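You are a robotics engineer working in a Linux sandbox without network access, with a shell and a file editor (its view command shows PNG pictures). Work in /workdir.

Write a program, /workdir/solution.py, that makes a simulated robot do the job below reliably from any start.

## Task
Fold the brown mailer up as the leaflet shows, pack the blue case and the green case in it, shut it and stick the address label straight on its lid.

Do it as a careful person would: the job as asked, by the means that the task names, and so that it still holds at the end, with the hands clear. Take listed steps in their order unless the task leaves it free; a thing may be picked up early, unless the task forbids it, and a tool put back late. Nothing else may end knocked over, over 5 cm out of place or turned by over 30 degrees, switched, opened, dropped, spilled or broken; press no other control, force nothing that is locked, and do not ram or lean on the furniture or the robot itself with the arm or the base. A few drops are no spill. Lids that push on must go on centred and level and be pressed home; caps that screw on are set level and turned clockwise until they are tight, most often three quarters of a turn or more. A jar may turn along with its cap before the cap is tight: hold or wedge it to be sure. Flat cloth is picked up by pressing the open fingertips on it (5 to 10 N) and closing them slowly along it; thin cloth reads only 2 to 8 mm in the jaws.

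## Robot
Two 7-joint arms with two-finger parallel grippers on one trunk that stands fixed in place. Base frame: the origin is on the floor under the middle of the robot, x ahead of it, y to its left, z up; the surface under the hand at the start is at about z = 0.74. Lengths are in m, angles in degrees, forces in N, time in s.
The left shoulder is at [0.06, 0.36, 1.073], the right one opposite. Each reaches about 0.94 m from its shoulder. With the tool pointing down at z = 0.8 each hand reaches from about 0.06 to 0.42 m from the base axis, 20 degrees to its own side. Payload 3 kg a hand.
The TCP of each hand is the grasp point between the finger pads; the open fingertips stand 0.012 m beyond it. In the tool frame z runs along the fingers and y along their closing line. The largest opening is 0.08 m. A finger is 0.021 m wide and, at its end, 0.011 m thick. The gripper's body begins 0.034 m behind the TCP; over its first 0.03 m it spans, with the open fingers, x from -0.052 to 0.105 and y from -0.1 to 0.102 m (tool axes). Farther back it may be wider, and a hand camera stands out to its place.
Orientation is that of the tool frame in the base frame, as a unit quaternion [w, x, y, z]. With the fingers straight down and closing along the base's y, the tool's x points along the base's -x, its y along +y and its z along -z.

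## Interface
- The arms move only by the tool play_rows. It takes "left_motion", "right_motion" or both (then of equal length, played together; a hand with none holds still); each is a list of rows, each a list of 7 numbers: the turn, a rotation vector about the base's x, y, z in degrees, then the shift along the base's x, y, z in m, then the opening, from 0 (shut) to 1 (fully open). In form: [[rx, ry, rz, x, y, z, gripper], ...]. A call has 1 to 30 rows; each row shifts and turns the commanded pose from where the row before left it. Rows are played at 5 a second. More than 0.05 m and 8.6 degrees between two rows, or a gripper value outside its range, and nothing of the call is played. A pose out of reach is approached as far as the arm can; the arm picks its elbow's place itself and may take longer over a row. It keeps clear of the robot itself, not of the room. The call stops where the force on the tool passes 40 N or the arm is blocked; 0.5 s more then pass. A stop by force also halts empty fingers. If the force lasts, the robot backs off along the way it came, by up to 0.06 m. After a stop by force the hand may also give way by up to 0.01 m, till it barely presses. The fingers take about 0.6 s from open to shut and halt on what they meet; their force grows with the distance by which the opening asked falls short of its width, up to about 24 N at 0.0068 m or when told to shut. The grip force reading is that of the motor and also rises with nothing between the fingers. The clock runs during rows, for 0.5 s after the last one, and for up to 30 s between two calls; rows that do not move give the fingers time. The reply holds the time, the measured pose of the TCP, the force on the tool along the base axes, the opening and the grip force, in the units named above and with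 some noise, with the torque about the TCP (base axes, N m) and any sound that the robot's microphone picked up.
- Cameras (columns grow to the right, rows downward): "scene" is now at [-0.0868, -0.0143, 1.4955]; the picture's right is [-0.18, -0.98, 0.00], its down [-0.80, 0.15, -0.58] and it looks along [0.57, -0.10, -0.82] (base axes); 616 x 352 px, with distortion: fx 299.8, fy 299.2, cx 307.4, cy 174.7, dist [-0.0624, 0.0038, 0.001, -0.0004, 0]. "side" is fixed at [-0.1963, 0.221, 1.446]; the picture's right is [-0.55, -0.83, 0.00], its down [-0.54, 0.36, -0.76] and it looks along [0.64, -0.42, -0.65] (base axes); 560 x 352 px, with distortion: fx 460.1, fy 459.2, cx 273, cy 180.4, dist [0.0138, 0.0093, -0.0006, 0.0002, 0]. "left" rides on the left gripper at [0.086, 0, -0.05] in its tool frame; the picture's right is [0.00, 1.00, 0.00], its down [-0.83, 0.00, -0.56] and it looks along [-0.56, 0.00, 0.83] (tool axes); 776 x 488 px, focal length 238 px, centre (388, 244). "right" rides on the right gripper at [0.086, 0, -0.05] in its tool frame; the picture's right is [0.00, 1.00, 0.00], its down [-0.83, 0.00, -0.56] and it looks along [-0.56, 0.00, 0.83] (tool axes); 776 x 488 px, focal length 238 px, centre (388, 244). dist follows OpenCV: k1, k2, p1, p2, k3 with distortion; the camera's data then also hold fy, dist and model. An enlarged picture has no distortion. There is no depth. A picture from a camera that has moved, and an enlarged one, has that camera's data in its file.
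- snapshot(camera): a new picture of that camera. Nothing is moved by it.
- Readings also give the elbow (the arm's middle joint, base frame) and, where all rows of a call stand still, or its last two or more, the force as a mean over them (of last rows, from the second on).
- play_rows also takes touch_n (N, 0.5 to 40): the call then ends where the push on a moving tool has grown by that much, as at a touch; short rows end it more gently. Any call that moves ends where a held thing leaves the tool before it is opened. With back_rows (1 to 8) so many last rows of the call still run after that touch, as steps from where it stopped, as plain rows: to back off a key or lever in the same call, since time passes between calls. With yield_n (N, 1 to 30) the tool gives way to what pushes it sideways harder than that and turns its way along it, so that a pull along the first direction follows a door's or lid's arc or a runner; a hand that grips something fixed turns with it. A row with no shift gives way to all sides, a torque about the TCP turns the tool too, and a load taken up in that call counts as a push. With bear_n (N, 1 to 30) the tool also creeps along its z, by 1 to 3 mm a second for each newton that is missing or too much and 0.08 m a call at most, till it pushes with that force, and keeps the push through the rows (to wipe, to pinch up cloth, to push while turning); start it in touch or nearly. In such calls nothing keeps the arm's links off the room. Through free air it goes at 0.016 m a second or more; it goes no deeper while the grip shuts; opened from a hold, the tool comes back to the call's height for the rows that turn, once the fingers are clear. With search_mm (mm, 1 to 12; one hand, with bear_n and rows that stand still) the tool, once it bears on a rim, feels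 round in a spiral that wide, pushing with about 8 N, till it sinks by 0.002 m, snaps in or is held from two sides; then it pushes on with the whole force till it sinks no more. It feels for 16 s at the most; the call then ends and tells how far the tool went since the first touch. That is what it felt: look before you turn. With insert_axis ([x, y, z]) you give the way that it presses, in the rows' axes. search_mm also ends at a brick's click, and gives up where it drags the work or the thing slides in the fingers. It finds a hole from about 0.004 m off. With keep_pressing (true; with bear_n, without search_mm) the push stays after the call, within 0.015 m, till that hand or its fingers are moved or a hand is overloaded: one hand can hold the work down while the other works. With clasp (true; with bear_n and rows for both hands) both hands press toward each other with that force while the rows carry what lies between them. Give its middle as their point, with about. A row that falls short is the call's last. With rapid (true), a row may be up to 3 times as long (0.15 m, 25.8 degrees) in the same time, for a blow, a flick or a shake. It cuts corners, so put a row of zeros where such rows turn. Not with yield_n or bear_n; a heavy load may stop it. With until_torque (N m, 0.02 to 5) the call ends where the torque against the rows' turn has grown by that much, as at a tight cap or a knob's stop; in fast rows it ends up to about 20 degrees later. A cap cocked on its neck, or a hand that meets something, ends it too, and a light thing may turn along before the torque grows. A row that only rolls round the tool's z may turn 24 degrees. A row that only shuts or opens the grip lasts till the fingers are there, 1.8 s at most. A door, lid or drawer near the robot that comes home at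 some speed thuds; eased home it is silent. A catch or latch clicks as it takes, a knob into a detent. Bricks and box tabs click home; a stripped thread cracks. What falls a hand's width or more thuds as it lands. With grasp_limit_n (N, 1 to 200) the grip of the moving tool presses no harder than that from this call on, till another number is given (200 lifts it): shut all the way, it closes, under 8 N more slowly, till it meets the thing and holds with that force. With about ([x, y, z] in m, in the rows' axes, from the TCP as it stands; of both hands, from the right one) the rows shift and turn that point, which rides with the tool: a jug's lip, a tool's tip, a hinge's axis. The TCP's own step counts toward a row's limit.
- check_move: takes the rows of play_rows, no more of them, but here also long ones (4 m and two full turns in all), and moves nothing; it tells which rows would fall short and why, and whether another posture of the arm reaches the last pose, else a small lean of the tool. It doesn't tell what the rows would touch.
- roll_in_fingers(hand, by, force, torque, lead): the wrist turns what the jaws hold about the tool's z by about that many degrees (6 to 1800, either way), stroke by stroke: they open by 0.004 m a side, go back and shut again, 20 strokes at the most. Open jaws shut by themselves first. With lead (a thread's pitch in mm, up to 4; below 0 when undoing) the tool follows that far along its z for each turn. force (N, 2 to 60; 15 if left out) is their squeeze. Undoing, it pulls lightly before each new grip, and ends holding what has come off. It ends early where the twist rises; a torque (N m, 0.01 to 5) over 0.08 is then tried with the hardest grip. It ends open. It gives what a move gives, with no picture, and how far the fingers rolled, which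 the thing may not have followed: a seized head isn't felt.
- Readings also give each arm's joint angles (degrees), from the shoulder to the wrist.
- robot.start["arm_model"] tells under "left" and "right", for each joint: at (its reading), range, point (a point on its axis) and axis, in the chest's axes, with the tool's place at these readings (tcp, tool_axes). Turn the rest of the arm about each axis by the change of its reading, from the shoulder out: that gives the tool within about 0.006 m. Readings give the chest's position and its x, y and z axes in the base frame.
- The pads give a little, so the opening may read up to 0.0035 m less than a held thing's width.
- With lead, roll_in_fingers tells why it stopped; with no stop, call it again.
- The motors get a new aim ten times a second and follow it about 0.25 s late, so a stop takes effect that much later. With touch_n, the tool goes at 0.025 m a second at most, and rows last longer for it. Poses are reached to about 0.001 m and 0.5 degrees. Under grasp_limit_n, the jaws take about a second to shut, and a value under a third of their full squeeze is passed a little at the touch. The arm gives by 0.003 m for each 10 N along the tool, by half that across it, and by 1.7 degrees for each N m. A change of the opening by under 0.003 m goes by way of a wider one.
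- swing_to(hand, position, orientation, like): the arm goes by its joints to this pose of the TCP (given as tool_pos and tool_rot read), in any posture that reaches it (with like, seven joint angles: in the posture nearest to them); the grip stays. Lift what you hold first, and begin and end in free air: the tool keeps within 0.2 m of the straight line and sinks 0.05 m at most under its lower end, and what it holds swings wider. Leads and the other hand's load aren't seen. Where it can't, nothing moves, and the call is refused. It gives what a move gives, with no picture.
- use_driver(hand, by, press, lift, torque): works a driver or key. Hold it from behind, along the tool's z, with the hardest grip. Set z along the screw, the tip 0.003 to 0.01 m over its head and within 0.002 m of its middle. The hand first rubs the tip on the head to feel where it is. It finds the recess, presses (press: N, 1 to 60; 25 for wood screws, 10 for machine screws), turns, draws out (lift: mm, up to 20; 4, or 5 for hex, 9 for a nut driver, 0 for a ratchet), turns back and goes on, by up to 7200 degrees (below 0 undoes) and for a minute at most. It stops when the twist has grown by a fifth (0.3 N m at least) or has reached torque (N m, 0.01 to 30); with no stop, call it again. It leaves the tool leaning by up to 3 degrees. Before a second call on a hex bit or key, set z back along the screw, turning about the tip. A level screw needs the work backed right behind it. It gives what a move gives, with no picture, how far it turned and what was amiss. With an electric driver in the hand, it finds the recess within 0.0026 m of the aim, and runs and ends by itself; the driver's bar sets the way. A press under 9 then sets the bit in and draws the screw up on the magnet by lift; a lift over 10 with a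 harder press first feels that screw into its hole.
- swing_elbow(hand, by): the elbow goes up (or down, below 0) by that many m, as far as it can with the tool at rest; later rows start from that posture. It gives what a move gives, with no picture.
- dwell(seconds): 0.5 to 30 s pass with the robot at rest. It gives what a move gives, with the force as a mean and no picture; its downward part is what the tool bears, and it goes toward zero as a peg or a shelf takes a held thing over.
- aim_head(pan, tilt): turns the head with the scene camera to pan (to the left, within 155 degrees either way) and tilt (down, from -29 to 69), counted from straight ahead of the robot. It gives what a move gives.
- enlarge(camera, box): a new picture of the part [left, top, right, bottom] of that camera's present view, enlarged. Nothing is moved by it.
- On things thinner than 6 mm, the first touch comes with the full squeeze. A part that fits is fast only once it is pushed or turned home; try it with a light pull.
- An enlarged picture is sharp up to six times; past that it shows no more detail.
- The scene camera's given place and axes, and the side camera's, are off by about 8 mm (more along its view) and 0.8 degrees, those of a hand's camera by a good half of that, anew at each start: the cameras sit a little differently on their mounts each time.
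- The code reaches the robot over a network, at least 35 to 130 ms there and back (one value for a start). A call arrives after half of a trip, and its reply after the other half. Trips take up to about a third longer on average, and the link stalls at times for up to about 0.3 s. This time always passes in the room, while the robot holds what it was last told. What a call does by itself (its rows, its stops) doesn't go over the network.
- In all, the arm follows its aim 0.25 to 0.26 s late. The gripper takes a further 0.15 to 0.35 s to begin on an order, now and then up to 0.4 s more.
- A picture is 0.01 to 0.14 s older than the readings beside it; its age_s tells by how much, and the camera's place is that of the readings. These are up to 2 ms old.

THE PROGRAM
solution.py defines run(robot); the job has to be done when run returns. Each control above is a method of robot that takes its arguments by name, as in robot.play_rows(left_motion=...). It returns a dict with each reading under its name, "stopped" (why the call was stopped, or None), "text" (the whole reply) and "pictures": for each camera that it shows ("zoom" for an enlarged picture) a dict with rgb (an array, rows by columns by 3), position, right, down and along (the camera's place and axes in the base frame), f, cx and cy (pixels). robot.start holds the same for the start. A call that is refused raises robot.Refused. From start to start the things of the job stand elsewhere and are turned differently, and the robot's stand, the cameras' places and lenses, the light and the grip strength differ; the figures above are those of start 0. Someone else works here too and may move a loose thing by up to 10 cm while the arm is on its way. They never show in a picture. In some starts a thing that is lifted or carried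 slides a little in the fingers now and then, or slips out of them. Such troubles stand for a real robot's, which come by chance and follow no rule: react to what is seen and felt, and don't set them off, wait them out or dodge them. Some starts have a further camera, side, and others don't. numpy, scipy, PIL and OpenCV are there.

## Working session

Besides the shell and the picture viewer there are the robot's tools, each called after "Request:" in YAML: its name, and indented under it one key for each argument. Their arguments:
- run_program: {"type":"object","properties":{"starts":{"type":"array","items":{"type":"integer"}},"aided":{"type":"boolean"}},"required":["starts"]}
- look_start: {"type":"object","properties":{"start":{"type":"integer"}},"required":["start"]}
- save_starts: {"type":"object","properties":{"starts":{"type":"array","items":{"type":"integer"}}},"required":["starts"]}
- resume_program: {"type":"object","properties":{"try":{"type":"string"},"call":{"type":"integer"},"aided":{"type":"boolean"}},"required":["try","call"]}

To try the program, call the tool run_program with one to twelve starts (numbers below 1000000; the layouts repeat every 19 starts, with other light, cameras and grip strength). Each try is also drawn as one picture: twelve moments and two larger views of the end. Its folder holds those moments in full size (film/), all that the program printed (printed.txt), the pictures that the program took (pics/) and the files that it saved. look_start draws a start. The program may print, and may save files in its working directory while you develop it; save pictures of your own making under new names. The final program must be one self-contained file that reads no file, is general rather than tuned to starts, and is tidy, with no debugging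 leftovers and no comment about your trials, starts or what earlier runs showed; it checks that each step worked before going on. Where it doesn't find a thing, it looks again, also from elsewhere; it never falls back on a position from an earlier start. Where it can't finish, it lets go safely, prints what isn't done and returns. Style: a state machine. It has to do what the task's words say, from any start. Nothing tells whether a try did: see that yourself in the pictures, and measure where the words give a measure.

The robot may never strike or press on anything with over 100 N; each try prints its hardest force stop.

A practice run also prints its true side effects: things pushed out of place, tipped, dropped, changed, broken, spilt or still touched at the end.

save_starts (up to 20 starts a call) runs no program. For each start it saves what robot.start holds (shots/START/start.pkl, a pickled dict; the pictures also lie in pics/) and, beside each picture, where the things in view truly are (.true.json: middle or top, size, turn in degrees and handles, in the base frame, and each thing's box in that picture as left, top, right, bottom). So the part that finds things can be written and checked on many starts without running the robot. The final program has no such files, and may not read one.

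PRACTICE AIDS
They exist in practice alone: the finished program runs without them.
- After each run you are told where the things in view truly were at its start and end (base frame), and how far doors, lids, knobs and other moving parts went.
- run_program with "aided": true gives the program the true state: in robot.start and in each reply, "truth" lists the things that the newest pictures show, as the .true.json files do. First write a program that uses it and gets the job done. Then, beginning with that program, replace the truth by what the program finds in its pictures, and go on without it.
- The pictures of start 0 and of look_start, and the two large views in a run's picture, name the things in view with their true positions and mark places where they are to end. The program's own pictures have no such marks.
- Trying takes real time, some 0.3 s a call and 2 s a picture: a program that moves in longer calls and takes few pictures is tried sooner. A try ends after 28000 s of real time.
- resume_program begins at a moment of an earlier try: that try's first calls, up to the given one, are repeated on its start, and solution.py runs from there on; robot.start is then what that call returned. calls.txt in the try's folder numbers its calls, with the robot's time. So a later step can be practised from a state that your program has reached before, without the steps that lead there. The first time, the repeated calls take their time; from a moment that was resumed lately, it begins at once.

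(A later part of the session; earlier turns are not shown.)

```bash
cd /workdir/dev; cat fold.py dbg.py e19.py mk.sh
```

```text
# ---------------------------------------------------------------- the blank (mm; x along the base, y toward the lid)

CARD = 3.0
HINGE_Z = CARD / 2
WALL_Y = 45.6        # front and back creases
WALL = 58.0          # height of the walls
RIM_Z = WALL + CARD
EAR_X = 80.0
SIDE_X = 83.2        # creases of the outer side walls
FLAP_X = 204.5       # ends of the side flaps
INNER_X = 76.5       # the inner walls, once rolled in
LID = 87.6
WING_X = 72.0
TUCK_Y = WALL_Y + WALL + LID
TUCK = 50.8
MIDDLE = (0, 30, 0)  # the flat blank needs least room when it turns about this point
BITE = 22.0          # how far the fingers reach past a flap's edge
CRUISE = 250.0       # height of the fingertips on the way


@dataclass
class Flap:
    """A flap of the flat blank: a point of its crease, where it points and its length."""
    name: str
    crease: np.ndarray
    outward: np.ndarray
    length: float

    def at(self, out, up):
        return self.crease + self.outward * out + UP * up

    def rim(self, angle, radius=None):
        """A point of the flap's outer face, as (out, up), with the flap bent up by that angle."""
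        radius = radius or self.length
        return radius * cos(angle) + HINGE_Z * sin(angle), HINGE_Z + radius * sin(angle) - HINGE_Z * cos(angle)


FRONT_WALL = Flap("front wall", vec(26, -WALL_Y, 0), FRONT, WALL)
TUCK_FLAP = Flap("tuck flap", vec(-20, TUCK_Y, 0), BACK, TUCK)
SIDE_FLAP = Flap("side flap", vec(SIDE_X, 0, 0), OUTWARD, FLAP_X - SIDE_X)


class Folder:
    """The folding moves. A site's side tells at which end of the mailer, and with which hand, a move is made."""

    def __init__(self, hands):
        self.hands = hands

    def travel(self, site, pose, height=CRUISE):
        """Up, over and down to a pose."""
        hands, hand = self.hands, hand_at(site.side)
        start, level = hands.aim[hand], site.origin[2] + (height + TIP) * MM
        if start.p[2] < level - MM or start.width != pose.width:
            hands.move(hand, start.shifted(UP * max(0.0, level - start.p[2])), start.shifted(UP * max(0.0, level - start.p[2])).opened(pose.width))
        hands.swing(hand, pose.shifted(UP * max(0.0, level - pose.p[2]))); note('travel', hand)
        hands.move(hand, pose)

    def land(self, hand, pose):
        """Comes down to just over a pose and feels for the surface."""
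        self.hands.move(hand, pose.raised(3), step=4, rest=2)
        self.hands.bear(hand, 4, rest=5, insert_axis=DOWN.tolist())

    def press(self, hand, pose, newtons):
        self.land(hand, pose)
        self.hands.bear(hand, newtons / 2, rest=2, insert_axis=DOWN.tolist())
        self.hands.bear(hand, newtons, rest=4, insert_axis=DOWN.tolist(), keep_pressing=True); note('hold', hand)

    def hold_flap(self, site):
        """Pins the blank down with two fingertips on a side flap."""
        pose = site.grip((138, 0, CARD + 3.7), leaning(OUTWARD, 25), OUTWARD, 64)
        self.travel(site, pose.raised(18), 110)
        self.press(hand_at(site.side), pose, 28)

    def hold_wall(self, site):
        """Pins the box down with two fingertips on a finished side wall."""
        pose = site.grip((78, 0, RIM_Z + 8.2), leaning(OUTWARD, 70), UP, 54)
        self.travel(site, pose.raised(15).backed(40), 130)
        self.hands.move(hand_at(site.side), pose.raised(15))
        self.press(hand_at(site.side), pose, 18)

    def let_go(self, site):
        hand = hand_at(site.side)
        pose = self.hands.aim[hand].raised(20)
        self.hands.move(hand, pose, pose.backed(50))

    def meet_edge(self, site, flap, newtons, angle=0):
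        """Pushes sideways against a flap's edge. Returns the hand's pose as a function of where (out, up) that edge is to be."""
        hands, hand = self.hands, hand_at(site.side)
        outward, before = site.vector(flap.outward), hands.aim[hand]
        hands.bear(hand, newtons, rest=10, insert_axis=(-outward).tolist()); note('met', hand)
        start = hands.aim[hand]
        if (before.p - start.p) @ outward > 24 * MM:
            raise Trouble(f"the edge of the {flap.name} was not met")
        return lambda out, up: start.shifted(outward * (out - flap.length * cos(angle)) * MM).raised(up - flap.length * sin(angle))

    def catch_edge(self, site, flap, pose, newtons):
        """Sets a fingertip on the table beside a flat flap and pushes it against the flap's edge."""
        hands, hand = self.hands, hand_at(site.side)
        self.travel(site, pose.raised(18), 90)
        self.land(hand, pose); note('landed', hand)
        hands.move(hand, hands.aim[hand].raised(GIVE * hands.force(hand)[2]), rest=1)
        return self.meet_edge(site, flap, newtons)

    def stand_flap(self, site, flap, camera):
        """Bends a flat flap up by its edge, takes it again with more of the pad, and stands it nearly upright."""
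        hands, hand = self.hands, hand_at(site.side)
        outward, length = site.vector(flap.outward), flap.length
        pose = site.grip(flap.at(length + 6, 0.6), leaning(flap.outward, 3), camera, 78, flap.outward, 39)
        edge = self.catch_edge(site, flap, pose, 6)
        hands.move(hand, *[edge(length * cos(a) - a / 30, length * sin(a)) for a in (3, 7, 12, 18, 25, 32, 39, 45)], step=5); note('45', hand, 'now')
        if hands.force(hand) @ outward < 1.2:
            raise Trouble(f"the {flap.name} slipped off the finger")
        hands.move(hand, edge(length * cos(32) + 4, length * sin(32)), edge(length + 10, 20), edge(length + 10, 4), step=10); note('set', hand, 'now')
        edge = self.meet_edge(site, flap, 4, 15)
        hands.move(hand, *[edge(length * cos(a) - 1, length * sin(a)) for a in (22, 30, 40, 50)], edge(length / 2, length - 9), step=6, rest=1); note('60', hand, 'now')
        if hands.force(hand) @ outward < 1.2:
            raise Trouble(f"the {flap.name} slipped off the finger")
        return lambda out, up: edge(out, up + length * sin(15) - 4)

    def pinch_upright(self, site, flap, camera):
        """Stands a flap up, against the other hand's hold, and pinches it."""
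        hands, hand = self.hands, hand_at(site.side)
        self.stand_flap(site, flap, camera)
        pose = site.grip(flap.at(0, flap.length - BITE), DOWN, camera, 12)
        outward = site.vector(flap.outward) * MM
        hands.move(hand, *[pose.opened(width).shifted(outward * out) for out, width in ((-10, 66), (-8, 54), (-6, 42), (-4, 30), (-2, 20), (0, 12))])
        hands.move(hand, pose.opened(0), rest=1); note('pinch', hand, 'now')
        if not 0.5 < hands.width(hand) < 5:
            raise Trouble(f"the {flap.name} is not between the fingers")

    def fold_back_wall(self, site):
        """Pinches the tuck and draws lid and wall far over the base, so that the wall springs back upright."""
        hands, hand = self.hands, hand_at(site.side)

        def drawn(angle, radius=WALL + LID + 1):
            lean = np.interp(angle, [70, 155], [0, LEAN])
            reach = TUCK - BITE - HINGE_Z
            return site.grip((TUCK_FLAP.crease[0], WALL_Y + radius * cos(angle) - reach * sin(lean), HINGE_Z + radius * sin(angle) + reach * cos(lean)),
                             leaning(FRONT, lean), OUTWARD, 0)

        self.pinch_upright(site, TUCK_FLAP, OUTWARD)
        hands.move(hand, *[drawn(a) for a in range(10, 91, 10)], step=20); note('90', hand, True)
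        hands.move(hand, *[drawn(a) for a in (100, 110, 120, 130, 140, 150, 158)], step=20, rest=2); note('over', hand, True)
        hands.move(hand, *[drawn(a, WALL + LID) for a in (140, 120, 100, 84)], step=30)
        hands.move(hand, hands.aim[hand].opened(40), rest=1)
        hands.move(hand, hands.aim[hand].raised(45))

    def fold_front_wall(self, site):
        """Pushes the front wall far over the base, so that it springs back upright."""
        hands, hand = self.hands, hand_at(site.side)
        flap = FRONT_WALL
        pad = self.stand_flap(site, flap, OUTWARD)
        hands.move(hand, pad(15, 46), pad(1.5, 50), step=8); note('90', hand, 'now')
        hands.move(hand, *[pad(*flap.rim(a, r)) for a, r in ((105, 48), (120, 46), (135, 44), (143, 42), (149, 41))], step=8, rest=2); note('over', hand, True)
        hands.move(hand, *[pad(*flap.rim(a, 46)) for a in (125, 100, 80)], pad(16, 66), step=20)

    def fold_ear(self, site, end):
        """Sweeps an ear round with one finger, then squeezes it against its wall. `end` is 1 at the back, -1 at the front."""
        hands, hand = self.hands, hand_at(site.side)
        along, wall = leaning(OUTWARD, 62), WALL_Y + 6

        def finger(x, y):
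            return site.grip((EAR_X + x, end * (wall + y), 32), along, UP, 46, (0, -end, 0), (46 + FINGER) / 2)

        def jaws(x, y, width):
            return site.grip((EAR_X + x, end * (wall + y), 32), along, UP, width)

        start = finger(28, 22)
        if np.linalg.norm(turn_between(hands.aim[hand].R, start.R)) > 5:
            self.travel(site, start.backed(45), 130)
        hands.move(hand, start.backed(45), start)
        hands.move(hand, *[finger(x, y) for x, y in ((28, 4), (28, -12), (25, -22), (18, -30), (8, -33), (-4, -33), (-15, -32))], step=8); note('swept', hand, True)
        hands.move(hand, *[jaws(-15, y, width) for y, width in ((-4, 38), (-4, 28), (-4, 18), (-3, 9))], rest=4); note('squeezed', hand, True)
        hands.move(hand, *[jaws(x, y, width) for x, y, width in ((-15, -6, 26), (-13, -10, 42), (-6, -12, 52), (10, -12, 52))], step=6)
        hands.move(hand, hands.aim[hand].backed(65))

    def raise_side(self, site):
        """Bends a flat side flap up by its edge, far enough to get a finger behind it."""
        hands, hand = self.hands, hand_at(site.side)
        flap = SIDE_FLAP
        edge = self.catch_edge(site, flap, site.grip(flap.at(flap.length + 15, 0), DOWN, INWARD, 30), 4)
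        path = [edge(r * cos(a), r * sin(a)) for a, r in ((1.5, 121), (4, 120.5), (8, 119.5), (14, 118), (22, 117), (32, 116), (44, 115), (56, 114), (68, 113))]
        hands.move(hand, *path, step=8); note('68', hand, 'now')
        hands.move(hand, edge(65, 95), edge(95, 75), edge(120, 70), edge(120, 110), step=20); note('raised', hand, 'now')

    def roll_side(self, site):
        """Rolls a raised side flap's inner wall over the ears and squeezes the two walls together."""
        hands, hand = self.hands, hand_at(site.side)

        def finger(x, z, width=0, lean=0):
            return site.grip((x, -6, z), leaning(OUTWARD, lean), FRONT, width, INWARD, width / 2 + FINGER)

        def jaws(x, z, width):
            return site.grip((x, -6, z), DOWN, FRONT, width)

        self.travel(site, finger(FLAP_X + 4, 45), 110)
        arc = [(SIDE_X + r * cos(a), HINGE_Z + r * sin(a) - low) for a, r, low in
               ((28, 118, 11), (40, 117, 11), (55, 116, 12), (70, 115, 13), (85, 114, 14))]
        hands.move(hand, *[finger(x, z) for x, z in arc], step=10); note('up', hand, True)
        x, z = arc[-1]
        hands.move(hand, *[finger(x - 1.5 * i, z, 6.5 * i, 2 * i) for i in range(1, 9)])
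        hands.move(hand, *[finger(INNER_X + 44 * cos(a) + 2 * sin(a), WALL + HINGE_Z + 44 * sin(a) - 2 * cos(a), 52, 16)
                           for a in (105, 120, 135, 150, 165, 180)], step=10); note('flat', hand, True)
        hands.move(hand, *[finger(x, z, 52, lean) for x, z, lean in ((31, 50, 10), (28, 40, 5), (25, 30, 0), (24, 20, 0))], step=5); note('down', hand, True)
        hands.move(hand, *[jaws(x, 19, width) for x, width in ((65, 45), (68, 38), (72, 31), (75, 24), (78, 17), (80, 10), (80, 0))], rest=3); note('shut', hand, True)
        hands.move(hand, jaws(80, 19, 30), rest=1); note('opened', hand, True)
        hands.move(hand, jaws(80, 80, 30))
LEAN=10


np.set_printoptions(precision=1,suppress=True,linewidth=220)
class D: pass
def short(n): return {'lid':'lid','tuck flap':'tuck'}.get(n[13:],''.join(w[0] for w in n[13:].split()))
def truth(cam=None):
    R=D.H.robot
    if type(R).__name__=='Mock': T=R.truth()
    else:
        T=D.H.reply.get('truth') or []
        if cam: T=R.snapshot(camera=cam).get('truth') or []
    for t in T: D.T[t['name']+(str(round(t['centre'][1],1)) if t['name']=='case' else '')]=t
    return T
def locate(cam='scene'):
    T={t['name']:t for t in truth(cam)}; t=T.get('brown mailer') or D.T['brown mailer']; c=vec(*t['centre']); yaw=t['yaw']
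    for k in('outer wall','inner wall'):
        if 'brown mailer left '+k in T and 'brown mailer right '+k in T and 'pivot' in T['brown mailer left '+k] and not t.get('exact'):
            d=vec(*T['brown mailer right '+k]['pivot'])-T['brown mailer left '+k]['pivot']; yaw=(yaw+np.degrees(np.arctan2(d[1],d[0])))/2
    D.S=Site(vec(c[0],c[1],.74),yaw); return D.S
def note(what,hand=None,look=False):
    H=D.H; S=D.S; s='%-8s t=%.0f'%(what,H.reply['clock'])
    if hand:
        m=H.measured(hand); s+=' %s p%s e%s F%s T%s w%.1f'%(hand[0],S.local(m.p),S.components(m.p-H.aim[hand].p)*1000,S.components(H.force(hand)),S.components(H.torque(hand))*100,H.width(hand))
        if what=='travel': s+=' q%s elbow%s'%(np.round(H.reply[hand+'_joint angles']).astype(int),np.round(np.array(H.reply.get(hand+'_elbow',0))*100))
    snd=[l for l in H.heard[getattr(D,'n',0):].split('\n') if 'sound' in l or 'click' in l or 'left the' in l]; D.n=len(H.heard)
    if type(H.robot).__name__=='Mock':
        if look: H.robot.log(what)
        return
    print(s,snd or '',end='' if look else '\n')
    if look:
        if look is True and D.pics: zoom()
        T=truth(look if look in HANDS else hand if (D.cam or look=='now') and hand else None)
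        if look is True and D.pics: T=T+D.Z
        print(' |',' '.join('%s=%.0f'%kv for kv in {short(t['name']):t['now'] for t in T if 'now' in t and abs(t['now'])>1}.items()),*['@%s %.0f %.0f'%(S.local(vec(*t['centre'])).round(),wrap(t['yaw']-S.yaw),t['tilt']) for t in T if t['name']=='brown mailer'][-1:])
def zoom(P=None,size=.2,cam='scene'):
    if type(D.H.robot).__name__=='Mock': return
    R=D.H.robot; c=D.cams.get(cam) or D.cams.setdefault(cam,R.snapshot(camera=cam)['pictures'][cam])
    d=(D.S.point((0,20,40)) if P is None else P)-c['position']; z=d@c['along']; u=c['f']*(d@c['right'])/z+c['cx']; v=c['f']*(d@c['down'])/z+c['cy']
    Hh,W=c['rgb'].shape[:2]; w=c['f']*size/z; h=w*Hh/W
    D.Z=R.enlarge(camera=cam,box=[int(max(0,u-w)),int(max(0,v-h)),int(min(W,u+w)),int(min(Hh,v+h))]).get('truth') or []
def run(robot):
    D.T={}; D.cams={}; D.Z=[]; D.pics=True; D.cam=False; D.H=Hands(robot); D.F=Folder(D.H); locate('scene')
    try: main(D.H,D.F,D.S)
    except (Trouble,robot.Refused) as e:
        print('TROUBLE',e,[l[:200] for l in D.H.reply['text'].split('\n') if not l.startswith(('clock','left_','right_','chest','head'))]); note('trouble','left'); note('trouble','right',True)
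def here(side=1): truth('right' if side>0 else 'left'); return locate('scene').facing(side)
def tries(H,f,side,n=3):
    for k in range(n):
        try: return f(here(side))
        except Trouble as e:
            print('RETRY',str(e)[:120]); h=hand_at(side); H.move(h,H.aim[h].raised(50))
    raise Trouble('gave up')
def main(H,F,S):
    F.hold_flap(here(-1))
    tries(H,F.fold_front_wall,1); note('FRONT','right',True)
    tries(H,F.fold_back_wall,1); note('BACK','right',True)
    F.fold_ear(here(),-1); note('EAR','right',True)
    F.fold_ear(here(),1); note('EAR','right',True)
    F.let_go(S.facing(-1)); F.hold_flap(here(1))
    F.fold_ear(here(-1),-1); note('EAR','left',True)
    F.fold_ear(here(-1),1); note('EAR','left',True)
    F.raise_side(here(-1)); F.roll_side(here(-1)); note('SIDE','left',True)
    F.let_go(S.facing(1)); F.hold_wall(here(-1))
    F.raise_side(here(1)); F.roll_side(here(1)); note('SIDE','right',True)
#!/bin/bash
cd /workdir/dev; cat core.py kin.py fold.py dbg.py "$@" > ../solution.py
python /workdir/dev/stub.py
```

```bash
cd /workdir/dev; cat mock.py m.py mont.py stub.py; cat fold_old.py | sed -n 1,140p
```

```text
"""Offline mock: blank with plastic creases + two floating compliant hands, robot-like API."""
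import numpy as np, mujoco, cv2, ast
from scipy.spatial.transform import Rotation as Rot
A=np.array
def arc(cx,cy,r,a0,a1,n=4): return [(cx+r*np.cos(a),cy+r*np.sin(a)) for a in np.radians(np.linspace(a0,a1,n))]
def rect(x0,x1,y0,y1): return [(x0,y0),(x1,y0),(x1,y1),(x0,y1)]
P={}  # name: parent, pivot, axis, polys, crease length
P['base']=(None,None,None,[rect(-74.5,74.5,-45.6,45.6)]+[[(s*x,y) for x,y in q] for s in(1,-1) for q in(rect(74.5,83.2,11,45.6),rect(74.5,83.2,-45.6,-11),rect(79.5,83.2,-11,11))],0)
P['fw']=('base',(0,-45.6),(-1,0),[rect(-80,-11,-103.5,-45.6),rect(11,80,-103.5,-45.6),rect(-11,11,-93,-45.6)],160)
P['bw']=('base',(0,45.6),(1,0),[rect(-80,80,45.6,103.6)],160)
P['lid']=('bw',(0,103.6),(1,0),[rect(-72,72,103.6,191.2)],144)
P['tuck']=('lid',(0,191.2),(1,0),[[(-67.5,191.2),(67.5,191.2)]+arc(47.5,222,20,0,90)+arc(-47.5,222,20,90,180)],135)
for s,n in((1,'r'),(-1,'l')):
    m=lambda q:[(s*x,y) for x,y in q]
    ear=[(80,49),(121,49),(121,86),(97,101.5),(80,101.5)]
    P[n+'fe']=('fw',(s*80,-75),(0,-s),[m([(x,-y) for x,y in ear])],52)
    P[n+'be']=('bw',(s*80,75),(0,-s),[m(ear)],52)
    P[n+'ow']=('base',(s*83.2,0),(0,-s),[m(rect(83.2,141.3,-46.5,46.5))],91)
    P[n+'wt']=(n+'ow',(s*141.3,0),(0,-s),[m(rect(141.3,148,-42.5,42.5))],85)
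    P[n+'iw']=(n+'wt',(s*148,0),(0,-s),[m([(148,-42.3),(204.5,-39.5),(204.5,39.5),(148,42.3)]),m(rect(204.5,207.5,-9,9))],85)
    P[n+'w']=('lid',(s*72,145),(0,-s),[m([(72,106),(88,111),(103,121),(114,132),(121,143),(121,167),(72,184)])],78)
FULL={'fw':'front wall','bw':'back wall','lid':'lid','tuck':'tuck flap'}
for n,w in(('r','right'),('l','left')): FULL.update({n+'fe':w+' front ear',n+'be':w+' back ear',n+'ow':w+' outer wall',n+'wt':w+' wall top',n+'iw':w+' inner wall',n+'w':w+' lid wing'})
SETX=[0,14,21,31,40,58,88,113,132,141,147,180,400]; SETY=[0,0,4,10,15.5,27,44.5,59,72,78,83,104,320]
MX=[0,6,12,21,40,88,147,400]; MY=[0,.042,.065,.095,.135,.185,.23,.26]
def vs(v): return ' '.join('%.6f'%x for x in np.ravel(v))
def build(c,yaw,edge,cases):
    meshes=[]
    def mesh(v): meshes.append('<mesh name="m%d" vertex="%s"/>'%(len(meshes),vs(A(v)/1000))); return 'm%d'%(len(meshes)-1)
    def panel(n):
        par,piv,ax,polys,L=P[n]
        s='<body name="%s" %s>'%(n,'pos="%f %f 0.7415" euler="0 0 %f"'%(c[0],c[1],yaw) if par is None else '')
        s+='<joint type="free" damping="0.00002"/>' if par is None else '<joint name="%s" pos="%s" axis="%s" armature="0.00001" damping="%f" range="-170 178"/>'%(n,vs(A([*piv,0])/1000),vs([*ax,0]),L*1e-5)
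        for i,q in enumerate(polys): s+='<geom name="%s.%d" type="mesh" mesh="%s" density="150" friction="0.45" rgba=".8 .6 .38 1"/>'%(n,i,mesh([(x,y,z) for x,y in q for z in(-1.5,1.5)]))
        if n=='base': s+='<site name="rslot" pos=".0765 0 0" size=".001"/><site name="lslot" pos="-.0765 0 0" size=".001"/>'
        if n[1:]=='iw': s+='<site name="%s" pos="%f 0 0" size=".001"/>'%(n,.206 if n[0]=='r' else -.206)
        return s+''.join(panel(k) for k in P if P[k][0]==n)+'</body>'
    def hand(h,y):
        g=lambda n,v,col,mu=.85:'<body gravcomp="1"><geom name="%s.%s" type="mesh" mesh="%s" mass=".001" priority="1" friction="%f .004" condim="4" rgba="%s 1" contype="%d" conaffinity="%d"/></body>'%(h,n,mesh(v),mu,col,2 if h=='left' else 4,5 if h=='left' else 3)
        box=lambda x,y,z:[(a,b,c_) for a in x for b in y for c_ in z]
        s='<body name="%s" pos="0.45 %f 1.02" quat="0 0 1 0" gravcomp="1"><joint type="free"/><inertial pos="0 0 0" mass="3" diaginertia=".03 .03 .03"/>'%(h,y)
        s+=g('body',[(a*t,b*w,z) for t,w,z in((14,98,-34),(20,102,-40),(23,102,-60),(27,100,-85),(27,80,-110)) for a in(1,-1) for b in(1,-1)],'.9 .9 .9',.6)
        s+=g('block',box((-52,-20),(-13,13),(-46,-83)),'.6 .6 .9',.6)
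        Rc=Rot.from_euler('y',-34,degrees=True).as_matrix()
        s+=g('cam',A(box((-12.5,12.5),(-12.5,12.5),(-12.5,12.5)))@Rc.T+[95,0,-67],'.9 .3 .3',.6)
        s+=g('stick',[(x,b,z+d) for x,z in((30,-97),(85,-72)) for b in(-6,6) for d in(-5,5)],'.5 .3 .3',.6)
        s+=g('link7',[(x,y_,z) for x,y_ in arc(0,0,45,0,330,12) for z in(-110,-260)],'.8 .8 .8',.6)
        for k in(1,-1):
            s+='<body name="%s%d" gravcomp="1"><joint name="%s%d" type="slide" axis="0 %d 0" range="0 .04" damping="60" armature=".5"/><inertial pos="0 0 0" mass=".05" diaginertia="1e-5 1e-5 1e-5"/>'%(h,k,h,k,k)
            s+=g('fin%d'%k,[(a*t,k*y_,z) for t,ys,z in((8.75,(1.2,11),12),(10.5,(1.5,25),-23),(10.5,(1.5,26),-36)) for a in(1,-1) for y_ in ys],'.35 .35 .35')
            s+=g('pad%d'%k,box((-8.5,8.5),(0,8*k),(-6,11.2)),'.15 .15 .15')+'</body>'
        return s+'</body>'
    body=panel('base')+hand('left',.25)+hand('right',-.3)
    for i,(x,y,a) in enumerate(cases): body+='<body name="case%d" pos="%f %f .748" euler="0 0 %f"><freejoint/><geom name="case%d." type="box" size=".049 .026 .008" mass=".05" friction=".45" rgba="%s 1"/></body>'%(i,x,y,a,i,('.2 .3 .9','.2 .8 .4')[i])
    ex=''.join('<exclude body1="%s1" body2="%s-1"/>'%(h,h) for h in('left','right'))+'<exclude body1="row" body2="riw"/><exclude body1="low" body2="liw"/>'*0
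    eq=''.join('<joint joint1="%s1" joint2="%s-1" solref=".004 1" solimp=".999 .9999 .001"/>'%(h,h) for h in('left','right'))
    eq+=''.join('<connect site1="%siw" site2="%sslot" active="false" solref=".01 1"/>'%(n,n) for n in 'rl')
    return mujoco.MjModel.from_xml_string('''<mujoco><option timestep="0.002" integrator="implicitfast" cone="elliptic" impratio="100"/>
<default><geom solref=".005 1" solimp=".98 .995 .001"/></default><asset>%s</asset><worldbody>
<geom name="table." type="box" size=".4 .9 .02" pos="%f 0 .72" priority="1" friction=".3" rgba=".55 .62 .66 1"/>%s</worldbody><contact>%s</contact><equality>%s</equality></mujoco>'''%(''.join(meshes),edge+.4,body,ex,eq))
class Mock:
    class Refused(Exception): pass
    def __init__(s,c=(.5,0),yaw=-90,edge=.35,cases=(),law='plateau',seed=0,sets=None,gain=1):
        s.m=m=build(c,yaw,edge,cases); s.d=d=mujoco.MjData(m); s.rng=np.random.default_rng(seed); s.law=law; s.nc=len(cases)
        s.J=[n for n in P if n!='base']; s.jid=A([m.joint(n).id for n in s.J]); s.qa=m.jnt_qposadr[s.jid]; s.L=A([P[n][4] for n in s.J])/160*gain
        s.peak=np.zeros(len(s.J))+14.; s.rest=np.zeros(len(s.J)); s.latch={'r':False,'l':False}
        for n,v in (sets or {}).items():
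            i=s.J.index(n); s.rest[i]=v; s.peak[i]=max(14,np.interp(abs(v),SETY[1:],SETX[1:])); d.qpos[s.qa[i]]=np.radians(v)
        s.H={}
        for h in('left','right'):
            b=m.body(h); da=m.jnt_dofadr[b.jntadr[0]]; m.dof_damping[da:da+3]=170; m.dof_damping[da+3:da+6]=2
            f=[m.joint(h+k).id for k in('1','-1')]; d.qpos[m.jnt_qposadr[f]]=.04
            s.H[h]=dict(b=b.id,da=da,qa=m.jnt_qposadr[b.jntadr[0]],fq=m.jnt_qposadr[f],fd=m.jnt_dofadr[f],g=1.,lim=24.,keep=False,F=np.zeros(3),T=np.zeros(3),gf=0,off=np.zeros(3))
        for h,H in s.H.items(): H['p'],H['R']=s.pose(h); H['ap'],H['aR']=s.pose(h)
        s.frames=[]; s.film=0; s.touch={}; s.sounds=[]; s.hi=np.zeros(len(s.J)); s.view=dict(); s.maxF=0
        s.step(.3); s.start=s.reply(None); s.start['arm_model']=ast.literal_eval(open('/workdir/runs/002_start4/printed.txt').read().split('\n')[1]); s.start['pictures']={}
    def pose(s,h): b=s.H[h]['b']; return s.d.xpos[b].copy(),s.d.xmat[b].reshape(3,3).copy()
    def creases(s):
        th=np.degrees(s.d.qpos[s.qa]); s.hi=np.maximum(s.hi,th)
        s.peak=np.maximum(s.peak,abs(th)); e=s.peak-np.interp(s.peak,SETX,SETY)
        s.rest=np.clip(s.rest,th-e,th+e)
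        k=np.interp(s.peak,MX,MY)/e if s.law=='plateau' else .0045+0*e
        s.m.jnt_stiffness[s.jid]=k*s.L*57.3; s.m.qpos_spring[s.qa]=np.radians(s.rest)
        for i,n in enumerate('rl'):
            if not s.latch[n] and th[s.J.index(n+'iw')]>50 and np.linalg.norm(s.d.site_xpos[s.m.site(n+'iw').id]-s.d.site_xpos[s.m.site(n+'slot').id])<.003: s.latch[n]=True; s.sounds.append('a click'); s.d.eq_active[2+i]=1
    def step(s,T,fn=None):
        m,d=s.m,s.d; n=max(1,int(round(T/.008))); e=np.zeros(3); q=np.zeros(4); q2=np.zeros(4)
        for i in range(n):
            if fn: fn((i+1)/n)
            for h,H in s.H.items():
                p,R=s.pose(h); H['ap']+=(H['p']-H['ap'])*.06; mujoco.mju_mat2Quat(q,(H['R']@H['aR'].T).ravel()); mujoco.mju_quat2Vel(e,q,1)
                mujoco.mju_axisAngle2Quat(q2,e/(np.linalg.norm(e)+1e-12),np.linalg.norm(e)*.06); M=np.zeros(9); mujoco.mju_quat2Mat(M,q2); H['aR']=M.reshape(3,3)@H['aR']
                mujoco.mju_mat2Quat(q,(H['aR']@R.T).ravel()); mujoco.mju_quat2Vel(e,q,1)
                F=2600*(H['ap']+H['off']-p); Tq=34*e; d.xfrc_applied[H['b']]=[*F,*Tq]; v=d.qvel[H['da']:H['da']+6]
                H['F']=H['F']*.8+.2*(170*v[:3]-F); H['T']=H['T']*.8+.2*(2*R@v[3:]-Tq)
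                w=d.qpos[H['fq']].sum(); H['gf']=np.clip((H['g']*.08-w)*3500,-H['lim'],24); d.qfrc_applied[H['fd']]=H['gf']; m.dof_damping[H['fd']]=300
            s.creases()
            mujoco.mj_step(m,d,4)
            if i%5==0:
                f=np.zeros(6)
                for j in range(d.ncon):
                    a,b=sorted([m.geom(int(g)).name for g in d.contact[j].geom],key=lambda x:not x.startswith(('left','right')))
                    if a.startswith(('left','right')):
                        mujoco.mj_contactForce(m,d,j,f); k=a[0].upper()+a.split('.')[1][:3]+'-'+(b if b.startswith(('left','right')) else b.split('.')[0]); s.touch[k]=max(s.touch.get(k,0),f[0])
            if s.film and d.time>=s.nextf: s.nextf+=s.film; s.shot()
    def ang(s): return dict(zip(s.J,np.degrees(s.d.qpos[s.qa])))
    def truth(s):
        b=s.m.body('base').id; R=s.d.xmat[b].reshape(3,3)
        T=[dict(name='brown mailer',centre=s.d.xpos[b].tolist(),yaw=np.degrees(np.arctan2(R[1,0],R[0,0])),tilt=np.degrees(np.arccos(min(1,R[2,2]))),exact=True)]
        for i in range(s.nc):
            b=s.m.body('case%d'%i).id; R=s.d.xmat[b].reshape(3,3); T.append(dict(name='case',centre=s.d.xpos[b].tolist(),yaw=np.degrees(np.arctan2(R[1,0],R[0,0]))))
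        return T+[dict(name='brown mailer '+FULL[n],now=a) for n,a in s.ang().items()]
    def reply(s,stopped):
        r=dict(clock=round(s.d.time,1),stopped=stopped,text='\n'.join('sound: '+x for x in s.sounds),truth=s.truth(),pictures={}); s.sounds=[]
        r['chest position']=[0,0,1.0723]; r['chest axes']=np.eye(3).tolist()
        for h,H in s.H.items():
            p,R=s.pose(h); q=Rot.from_matrix(R).as_quat()
            r.update({h+'_tool_pos':p-H['off'],h+'_tool_rot':[q[3],*q[:3]],h+'_force':H['F'].copy(),h+'_ft_torque':H['T'].copy(),h+'_gripper_width':s.d.qpos[H['fq']].sum(),h+'_gripper_force':abs(H['gf']),h+'_joint angles':s.start['arm_model'][h]['at'] if hasattr(s,'start') else [0,0,0,120,0,50,0]})
        return r
    def reset(s,h): H=s.H[h]; H['p'],H['R']=s.pose(h); H['p']=H['p']-H['off']; H['keep']=False
    def play_rows(s,left_motion=None,right_motion=None,touch_n=None,bear_n=None,keep_pressing=False,grasp_limit_n=None,rapid=False,insert_axis=None):
        rows={h:A(v,float) for h,v in(('left',left_motion),('right',right_motion)) if v is not None}; N=len(next(iter(rows.values()))); assert N<=30; stop=None
        for h,v in rows.items():
            assert (np.linalg.norm(v[:,:3],axis=1)<=8.6).all() and (np.linalg.norm(v[:,3:6],axis=1)<=.05).all() and (v[:,6]>=0).all() and (v[:,6]<=1).all()
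            if s.H[h]['keep']: s.reset(h)
            if grasp_limit_n: s.H[h]['lim']=min(24,grasp_limit_n)
        F0={h:s.H[h]['F'].copy() for h in rows}
        for i in range(N):
            T=max(.2,max(np.linalg.norm(v[i,3:6]) for v in rows.values())/.025) if touch_n else .2
            for h,v in rows.items():
                if not v[i,:6].any() and abs(v[i,6]-s.H[h]['g'])>.04: T=max(T,.9)
            n=int(round(T/.04))
            for k in range(n):
                for h,v in rows.items():
                    H=s.H[h]; H['p']=H['p']+v[i,3:6]/n; H['R']=Rot.from_rotvec(v[i,:3]/n,degrees=True).as_matrix()@H['R']; H['g']=v[i,6]
                    if bear_n: z=H['R'][:,2] if insert_axis is None else A(insert_axis); H['p']=H['p']+z*np.clip((bear_n+H['F']@z)*.001,-.02,.02)*.04
                    if touch_n and np.linalg.norm(H['F']-F0[h])>touch_n: stop='touch'
                for H in s.H.values():
                    s.maxF=max(s.maxF,np.linalg.norm(H['F']))
                    if np.linalg.norm(H['F'])>40: stop='force'
                if stop: break
                s.step(.04)
            if stop: break
        if stop:
            for h in s.H:
                if stop=='force' or not s.H[h]['keep']: s.reset(h)
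        s.step(.5); r=s.reply(stop)
        if bear_n:
            for h in rows:
                if keep_pressing: s.H[h]['keep']=True
        return r
    def dwell(s,seconds): s.step(seconds); return s.reply(None)
    def swing_to(s,hand,position,orientation,like=None):
        H=s.H[hand]; s.d.qpos[H['qa']:H['qa']+7]=[*position,*orientation]; mujoco.mj_forward(s.m,s.d); H['p'],H['R']=s.pose(hand); H['ap'],H['aR']=s.pose(hand); H['keep']=False; s.step(.1); return s.reply(None)
    def snapshot(s,camera): return dict(truth=s.truth(),pictures={},text='',stopped=None)
    enlarge=lambda s,camera,box:s.snapshot(camera)
    def log(s,t=''):
        a=s.ang(); T=s.truth()[0]
        print('%-10s t=%.0f'%(t,s.d.time),' '.join('%s=%.0f%s'%(n,a[n],'(%.0f)'%h if h>a[n]+6 else '') for n,h in zip(s.J,s.hi) if abs(a[n])>1.5 or h>8),'| at %.1f %.1f z%.1f yaw%.1f tilt%.0f'%(*(A(T['centre'])*1000-[500,0,741.5]),T['yaw']+90,T['tilt']),'latch' *sum(s.latch.values()),'|',' '.join('%s:%.0f'%kv for kv in s.touch.items() if kv[1]>.15))
        s.touch={}; s.hi=np.degrees(s.d.qpos[s.qa])
    def roll(s,dt,**view): s.film=dt; s.nextf=s.d.time; s.view=view
    def shot(s,**kw):
        v=dict(az=-25,el=25,at=(.52,0,.81),size=.42,W=300,Hh=230); v.update(s.view); v.update(kw); W,Hh=v['W'],v['Hh']
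        az,el=np.radians([v['az'],v['el']]); f=A([np.cos(el)*np.cos(az),-np.cos(el)*np.sin(az),-np.sin(el)]); r=np.cross(f,[0,0,1]); r/=np.linalg.norm(r); dn=np.cross(f,r); D=1.5
        u,w=np.meshgrid((np.arange(W)-W/2)/W*v['size']/D,(np.arange(Hh)-Hh/2)/W*v['size']/D); V=(f+u[...,None]*r+w[...,None]*dn).reshape(-1,3); V/=np.linalg.norm(V,axis=1)[:,None]
        g=np.zeros(len(V),np.int32); dist=np.zeros(len(V)); nr=np.zeros(len(V)*3)
        mujoco.mj_multiRay(s.m,s.d,A(v['at'])-D*f,V.ravel(),None,1,-1,g,dist,nr,len(V),5)
        sh=.45+.55*abs(nr.reshape(-1,3)@A([-.5,.3,.81])); im=(s.m.geom_rgba[g,2::-1]*sh[:,None]*255*(g>=0)[:,None]).reshape(Hh,W,3); bid=s.m.geom_bodyid[g].reshape(Hh,W)
        im[1:][bid[1:]!=bid[:-1]]*=.4; im[:,1:][bid[:,1:]!=bid[:,:-1]]*=.4; im=im.astype('u1').copy(); cv2.putText(im,'%.1f'%s.d.time,(2,12),0,.45,(0,255,255),1); s.frames.append(im)
    def save(s,cols=5,path='/tmp/m.png'):
        F=s.frames+[s.frames[0]*0]*(-len(s.frames)%cols); cv2.imwrite(path,np.vstack([np.hstack(F[i:i+cols]) for i in range(0,len(F),cols)]))
if __name__=='__main__':
    import time
    t=time.time(); r=Mock(sets=dict(fw=80,bw=80,rfe=90,rbe=90,riw=20)); r.step(1); print(time.time()-t); r.log(); t=time.time(); r.shot(size=.8); r.shot(az=60); print(time.time()-t); r.save(2)
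import sys,runpy; sys.path.insert(0,'/workdir/dev')
from mock import Mock
kw=eval('dict(%s)'%(sys.argv[1] if len(sys.argv)>1 else '')); film=kw.pop('film',None)
r=Mock(**kw)
if film: t0=film.pop('t0',0); r.roll(film.pop('dt'),**film); r.nextf=t0
runpy.run_path('/workdir/solution.py')['run'](r); r.log('end'); print('maxF',r.maxF)
if r.frames: r.save(6)
import sys,glob,os,cv2,numpy as np
# usage: mont.py rundir [cols] [scale] [first:last] [pattern]
d=sys.argv[1]
if not os.path.isdir(d): d=sorted(glob.glob('/workdir/runs/'+('*' if d=='last' else d+'*')),key=lambda p:(int(os.path.basename(p).split('_')[0])))[-1]
cols=int(sys.argv[2]) if len(sys.argv)>2 else 3
sc=float(sys.argv[3]) if len(sys.argv)>3 else 1
fs=sorted([f for f in glob.glob(d+'/pics/*'+(sys.argv[5] if len(sys.argv)>5 else '')+'*.png') if not os.path.basename(f).startswith('000_')],key=lambda f:int(os.path.basename(f).split('_')[0]))
if len(sys.argv)>4: fs=eval('fs[%s]'%sys.argv[4]) if ':' in sys.argv[4] else [fs[int(i)] for i in sys.argv[4].split(',') if i]
w,h=int(616*sc),int(370*sc)
W=np.zeros((h*((len(fs)+cols-1)//cols),w*cols,3),np.uint8)
for j,f in enumerate(fs):
    i=cv2.imread(f); k=min(w/i.shape[1],h/i.shape[0]); i=cv2.resize(i,None,fx=k,fy=k,interpolation=cv2.INTER_AREA if k<1 else cv2.INTER_CUBIC)[:h,:w]
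    i=np.clip(255*(i/max(60,np.percentile(i,99)))**0.8,0,255).astype(np.uint8)
    cv2.putText(i,os.path.basename(f)[:-4],(3,14),0,0.5,(0,255,255),1)
    W[(j//cols)*h:(j//cols)*h+i.shape[0],(j%cols)*w:(j%cols)*w+i.shape[1]]=i
cv2.imwrite('/tmp/m.png',W); print(d,len(fs))
import pickle,json,runpy,sys,numpy as np,io,contextlib,ast
from scipy.spatial.transform import Rotation as Rot
class R:
    class Refused(Exception): pass
    def __init__(s,n=8):
        s.start=pickle.load(open(f'/workdir/shots/{n}/start.pkl','rb')); T=s.start['truth']=json.load(open(f'/workdir/shots/{n}/pics/000_scene.true.json'))['things']
        s.start['arm_model']=ast.literal_eval(open('/workdir/runs/002_start4/printed.txt').read().split('\n')[1])
        T+=[dict(name='brown mailer '+k,now=20.) for k in('front wall','tuck flap','left inner wall','right inner wall')]
        s.s=dict(s.start); s.s['text']=''; s.s['stopped']=None; s.n=0
    def play_rows(s,**k):
        s.n+=1; s.s=dict(s.s)
        for h in('left','right'):
            rows=k.get(h+'_motion',[]); assert len(rows)<=30
            for r in rows:
                assert np.linalg.norm(r[:3])<=8.6 and np.linalg.norm(r[3:6])<=0.05 and 0<=r[6]<=1,r
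                s.s[h+'_tool_pos']=np.array(s.s[h+'_tool_pos'])+r[3:6]; q=s.s[h+'_tool_rot']
                q=(Rot.from_rotvec(r[:3],degrees=True)*Rot.from_quat([*q[1:],q[0]])).as_quat(); s.s[h+'_tool_rot']=[q[3],*q[:3]]; s.s[h+'_gripper_width']=r[6]*.08
        return s.s
    def enlarge(s,**k): return dict(s.s,pictures={'zoom':s.start['pictures']['scene']})
    def __getattr__(s,n): return lambda **k:s.s
r=R(); o=io.StringIO()
with contextlib.redirect_stdout(o): runpy.run_path('/workdir/solution.py')['run'](r)
print('stub ok',r.n,[l[:100] for l in o.getvalue().split('\n') if 'TROUBLE' in l])


# ---------------------------------------------------------------- the blank (mm; x along the base, y toward the lid)

CARD = 3.0
HINGE_Z = CARD / 2
WALL_Y = 45.6        # front and back creases
WALL = 58.0          # height of the walls
EAR_X = 80.0
SIDE_X = 83.2        # creases of the outer side walls
FLAP_X = 204.5       # ends of the side flaps
INNER_X = 76.5       # the inner walls, once rolled in
LID = 87.6
WING_X = 72.0
TUCK_Y = WALL_Y + WALL + LID
TUCK = 50.8
MIDDLE = (0, 30, 0)  # the flat blank needs least room when it turns about this point
BITE = 22.0          # how far the fingers reach past a flap's edge
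CRUISE = 250.0       # height of the fingertips on the way


@dataclass
class Flap:
    """One of the four outermost panels: where it is gripped along its crease, where it points and how long it is."""
    name: str
    crease: np.ndarray
    outward: np.ndarray
    length: float
    span: float


FRONT_WALL = Flap("front wall", vec(30, -WALL_Y, 0), FRONT, WALL, 70)
TUCK_FLAP = Flap("tuck flap", vec(0, TUCK_Y, 0), BACK, TUCK, 64)
SIDE_FLAP = Flap("side flap", vec(148, -24, 0), OUTWARD, FLAP_X - 148, 52)


class Folder:
    """The folding moves. A site's side tells at which end of the mailer, and with which hand, a move is made."""

    def __init__(self, hands):
        self.hands = hands

    def travel(self, site, pose, height=CRUISE):
        """Up, over and down to a pose."""
        hand = hand_at(site.side)
        start = self.hands.aim[hand]
        level = site.origin[2] + (height + TIP) * MM
        up = start.shifted(UP * max(0.0, level - start.p[2]))
        over = pose.shifted(UP * max(0.0, level - pose.p[2]))
        path = [up, over, pose]
        if np.linalg.norm(turn_between(up.R, over.R)) > 100:
            path.insert(1, Pose((up.p + over.p) / 2, np.diag([-1.0, 1, -1]), pose.width))
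        self.hands.move(hand, *path)

    def land(self, hand, pose):
        """Comes down to just over a pose and feels for the surface."""
        hands = self.hands
        hands.move(hand, pose.raised(3), step=4, rest=2)
        hands.bear(hand, 4, rest=5)

    def hold(self, site, at, camera):
        """Pins the blank down with two fingertips."""
        hand = hand_at(site.side)
        pose = site.grip((*at, CARD), DOWN, camera, 52)
        self.travel(site, pose.raised(18), 110)
        self.land(hand, pose)
        self.hands.bear(hand, 12, rest=2)
        self.hands.bear(hand, 24, rest=4, keep_pressing=True); note('hold', hand)

    def load_centre(self, hand, toward):
        """How far (mm) to that side of the TCP the fingertips' push acts."""
        force, tips = self.hands.force(hand), self.hands.measured(hand).R[:, 2] * TIP * MM
        moment = self.hands.torque(hand) - np.cross(tips, force)
        return moment @ np.cross(toward, UP) / max(force[2], 1.0) / MM

    def lift_flap(self, site, flap, camera, S=9, N=15):
        """Bends a flat flap up: one fingertip pins the card, the other pad squeezes the flap's edge, and the hand rocks over."""
        hands, hand = self.hands, hand_at(site.side)
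        lean = np.degrees(CARD / (flap.span + FINGER)) + 0.1
        pose = site.grip(flap.crease + flap.outward * (flap.length + 4) + UP * 0.5, leaning(flap.outward, lean), camera, flap.span + 10,
                         flap.outward, flap.span / 2 + 5)
        outward = site.vector(flap.outward)
        axis = np.cross(outward, UP)
        self.travel(site, pose.raised(18), 70)
        self.land(hand, pose); c=[self.load_centre(hand, outward)]
        hands.move(hand, hands.aim[hand].opened(flap.span + 3), bear_n=4, grasp_limit_n=S)
        hands.bear(hand, 10, rest=1)
        hands.bear(hand, N)
        for _ in range(4):
            centre = self.load_centre(hand, outward) / (flap.span / 2 + FINGER / 2); c.append(centre*100)
            if -0.5 < centre < 0.35:
                break
            pose = hands.aim[hand]
            hands.move(hand, pose.turned(axis, 0.5 * np.sign(centre), pose.p), rest=2, bear_n=N)
        hands.move(hand, hands.aim[hand].opened(0), bear_n=N)
        pose, w = hands.aim[hand], hands.width(hand); c.append(self.load_centre(hand, outward)); f=hands.force(hand)[2]
        pivot = hands.measured(hand).p - (outward * (w / 2 + 8) + UP * TIP) * MM
        angles = np.cumsum([0.5, 0.5, 1, 1, 1, 1, 1.5, 1.5] + [2] * 13)
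        st=hands.play({hand: [pose.turned(axis, angle, pivot) for angle in angles]}, bear_n=N)
        print('LIFT S',S,'N',N,'c',np.round(c),'w %.1f F %.0f'%(w,f),(st or '')[:22],'-> w %.1f F %.0f'%(hands.width(hand),hands.force(hand)[2]),end=' '); note('',None,'now' and hand)
        pose = hands.aim[hand].opened(hands.width(hand) + 4).raised(GIVE * N + 2)
        hands.move(hand, pose, rest=1, grasp_limit_n=200)
        away = outward * MM
        hands.move(hand, pose.raised(8).shifted(6 * away), pose.raised(14).shifted(26 * away), pose.raised(40).shifted(32 * away), step=7, rest=1)

    def pinch_upright(self, site, flap, camera):
        """Stands a lifted flap up with one pad, against the other hand's hold, and pinches it."""
        hands, hand = self.hands, hand_at(site.side)
        outward = site.vector(flap.outward)
        pose = site.grip(flap.crease + flap.outward * (flap.length + 5) + UP * 2, leaning(flap.outward, 6), camera, FULL_OPENING,
                         flap.outward, FULL_OPENING / 2)
        self.travel(site, pose.raised(20), 90)
        hands.move(hand, pose, step=4, rest=2)
        hands.move(hand, pose.opened(0), grasp_limit_n=3); note('pad', hand, 'now')
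        end = site.grip(flap.crease + UP * (flap.length - BITE), DOWN, camera, 0)
        hands.move(hand, pose.opened(0).raised(18).shifted(-outward * 5 * MM), step=2.5); note('mid', hand, 'now')
        hands.move(hand, end, step=3, rest=3); note('end', hand, 'now')
        hands.move(hand, end, rest=2, grasp_limit_n=200); note('pinch', hand, 'now')

    def drop_flap(self, site, flap):
        hands, hand = self.hands, hand_at(site.side)
        pose, outward = hands.aim[hand], site.vector(flap.outward)
        hands.move(hand, *[pose.opened(width).shifted(outward * (width / 2 - 2) * MM) for width in (8, 16, 24, 32, 40, 50)], rest=1)
        hands.move(hand, hands.aim[hand].backed(40), step=15); note('loose', hand, 'now')

    def let_go(self, site):
        hand = hand_at(site.side)
        self.hands.move(hand, self.hands.aim[hand].raised(60))

    def fold_back_wall(self, site):
        """Stands the tuck up, pinches it and draws lid and wall far over the base, so that the wall springs back upright."""
        hands, hand = self.hands, hand_at(site.side)

        def drawn(angle, radius=WALL + LID + 2.5, width=0):
            lean = np.interp(angle, [70, 155], [0, 30])
            return site.grip((0, WALL_Y + radius * cos(angle) - 24.5 * sin(lean), HINGE_Z + radius * sin(angle) + 24.5 * cos(lean)),
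                             leaning(FRONT, lean), OUTWARD, width)

        self.pinch_upright(site, TUCK_FLAP, OUTWARD)
        hands.move(hand, *[drawn(a) for a in range(10, 91, 10)], step=20); note('90', hand, True)
```

View /workdir/start0/pics/000_scene.png

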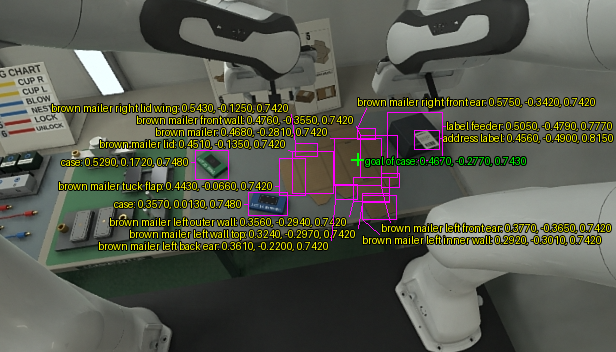

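```bash
cd /workdir; ls runs | tail -40; ls runs/037*; cat runs/037*/printed.txt | cut -c1-260
```

```text
002_start4
003_start18
004_start18
005_start18
006_start18
007_start18
008_start18
009_start18
010_start18
011_start18
012_start8
013_start8
014_start8
015_start18
016_start8
017_start8
018_start18
019_start8
020_start8
021_start8
022_start8
023_start8
024_start8
025_start8
026_start8
027_start8
028_start8
029_start8
030_start8
031_start8
032_start4
033_start8
034_start8
035_start27
035_start8
036_start8
037_start8
calls.txt
film
film.png
pics
printed.txt
solution.py
travel   t=6 l p[-142.2   -0.2  122.4] e[ 0.9 -0.2  0.4] F[ 0.2 -0.1 -0.2] T[-1.7 -1.5  0. ] w64.0 q[  24   26    7  118   38   35 -105] elbow[ 25.  27. 132.] 
hold     t=13 l p[-142.1    0.3   17.3] e[1.  0.3 8.1] F[ 0.4 -9.9 27.1] T[-17.9  14.1   4. ] w64.0 
travel   t=17 r p[ 26.4 -72.  102.4] e[ 0.4 -0.7  0.4] F[-0.4  0.2 -0.1] T[-2.7 -1.7  1. ] w80.0 q[ 30  10   1 147  -7  20 -40] elbow[ 18. -29. 137.] 
landed   t=22 r p[ 25.6 -72.4  15.1] e[-0.4 -1.1  1. ] F[0.8 0.6 3.3] T[-17.7   4.9   0. ] w80.0 
met      t=25 r p[ 27.  -62.9  14.7] e[ 1.  -1.4 -0.4] F[ 0.9 -4.5  2.4] T[-24.3  -6.   -1. ] w80.0 
45       t=29 r p[ 26.3 -43.3  55. ] e[ 0.3 -0.2 -1.1] F[-0.5  0.1 -0.1] T[ 0.2 -1.   0. ] w80.0  | liw=1 @[-0.  2.  2.] 0 0
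RETRY the front wall slipped off the finger
travel   t=32 r p[ 25.6 -71.6 100.7] e[-0.4 -0.3 -1.3] F[-0.  -0.4 -1. ] T[ 1.2 -0.7 -2. ] w80.0 q[ 26  11   4 147  -8  20 -39] elbow[ 19. -29. 137.] 
landed   t=38 r p[ 27.  -71.3  14.7] e[ 1.  -0.1  1.1] F[-0.7  1.7  3.6] T[-19.4   3.5   1. ] w80.0 
met      t=42 r p[ 26.1 -63.6  12.4] e[ 0.1 -1.1 -2.3] F[ 0.8 -3.6  3.3] T[-21.1  -2.1   0. ] w80.0 
45       t=45 r p[ 27.5 -47.2  52.6] e[ 1.5 -3.2 -3.1] F[ 1.6 -8.5 -0.2] T[-13.4  -4.3  19. ] w80.0  | lwt=8 low=5 fw=5 liw=2 @[-6. 15. 31.] 5 14
set      t=47 r p[ 26.5 -72.7  18.9] e[ 0.5 -0.2  0.2] F[-0.5 -0.7 -0.4] T[-2.4  1.5  3. ] w80.0  | liw=2 @[-2. 16.  2.] 5 0
met      t=50 r p[ 25.8 -56.   18.5] e[-0.2  0.1 -0.2] F[-0.6  0.5  0. ] T[-0.7  2.9  1. ] w80.0 
60       t=53 r p[ 26.2 -29.8  52.7] e[ 0.2 -0.7  0. ] F[ 0.2 -0.4  0.8] T[-0.2  1.   1. ] w80.0  | liw=2 @[-3. 15.  2.] 5 0
RETRY the front wall slipped off the finger
travel   t=55 r p[ 28.3 -71.7 102.3] e[ 2.3 -0.4  0.3] F[-0.4 -0.4 -0.2] T[-4.7  4.3  2. ] w80.0 q[ 23  12   5 145  -8  20 -46] elbow[ 19. -30. 136.] 
landed   t=60 r p[ 24.4 -71.1  12.8] e[-1.6  0.2  1.3] F[0.3 0.6 4.4] T[-23.1  -7.6   1. ] w80.0 
met      t=64 r p[ 25.  -60.8  14.6] e[-1.  -1.3  1.8] F[ 0.1 -4.4  1.1] T[-6.4  2.   1. ] w80.0 
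45       t=67 r p[ 27.1 -43.6  53.4] e[ 1.1 -2.6 -0.4] F[ 3.6 -9.4 -0.4] T[-11.2  -5.8  24. ] w80.0  | lwt=7 low=6 fw=7 lbe=2 @[-6. 16. 29.] 6 14
set      t=69 r p[ 26.4 -68.8  18. ] e[0.4 0.7 1.2] F[-0.6  0.   0.2] T[-0.4 -4.1 -1. ] w80.0  | lfe=1 lbe=1 llw=1 @[-1. 15.  2.] 6 0
met      t=72 r p[ 25.1 -53.8  19.8] e[-0.9 -0.1  3. ] F[-0.1 -0.4 -0.4] T[ 0.2 -1.  -2. ] w80.0 
60       t=75 r p[ 25.4 -26.6  54.5] e[-0.6  0.   3.7] F[-1.4  0.1  0.1] T[-0.7 -2.1  0. ] w80.0  | lfe=1 lbe=1 @[-1. 15.  2.] 5 0
RETRY the front wall slipped off the finger
TROUBLE gave up ["right joints allow a turn about the tool's z of: [70.0, -80.0]"]
trouble  t=76 l p[-141.7    1.1   17.7] e[-1.   6.2  8.5] F[ 0.9  4.2 27.1] T[-31.   10.4  31. ] w63.9 
trouble  t=76 r p[ 25.3 -26.9 102.9] e[-0.7 -0.3  2.1] F[-0.3  1.2 -0.9] T[-0.5  3.  -3. ] w80.0  | lfe=1 lbe=1 llw=1 @[-1. 15.  2.] 5 0
```

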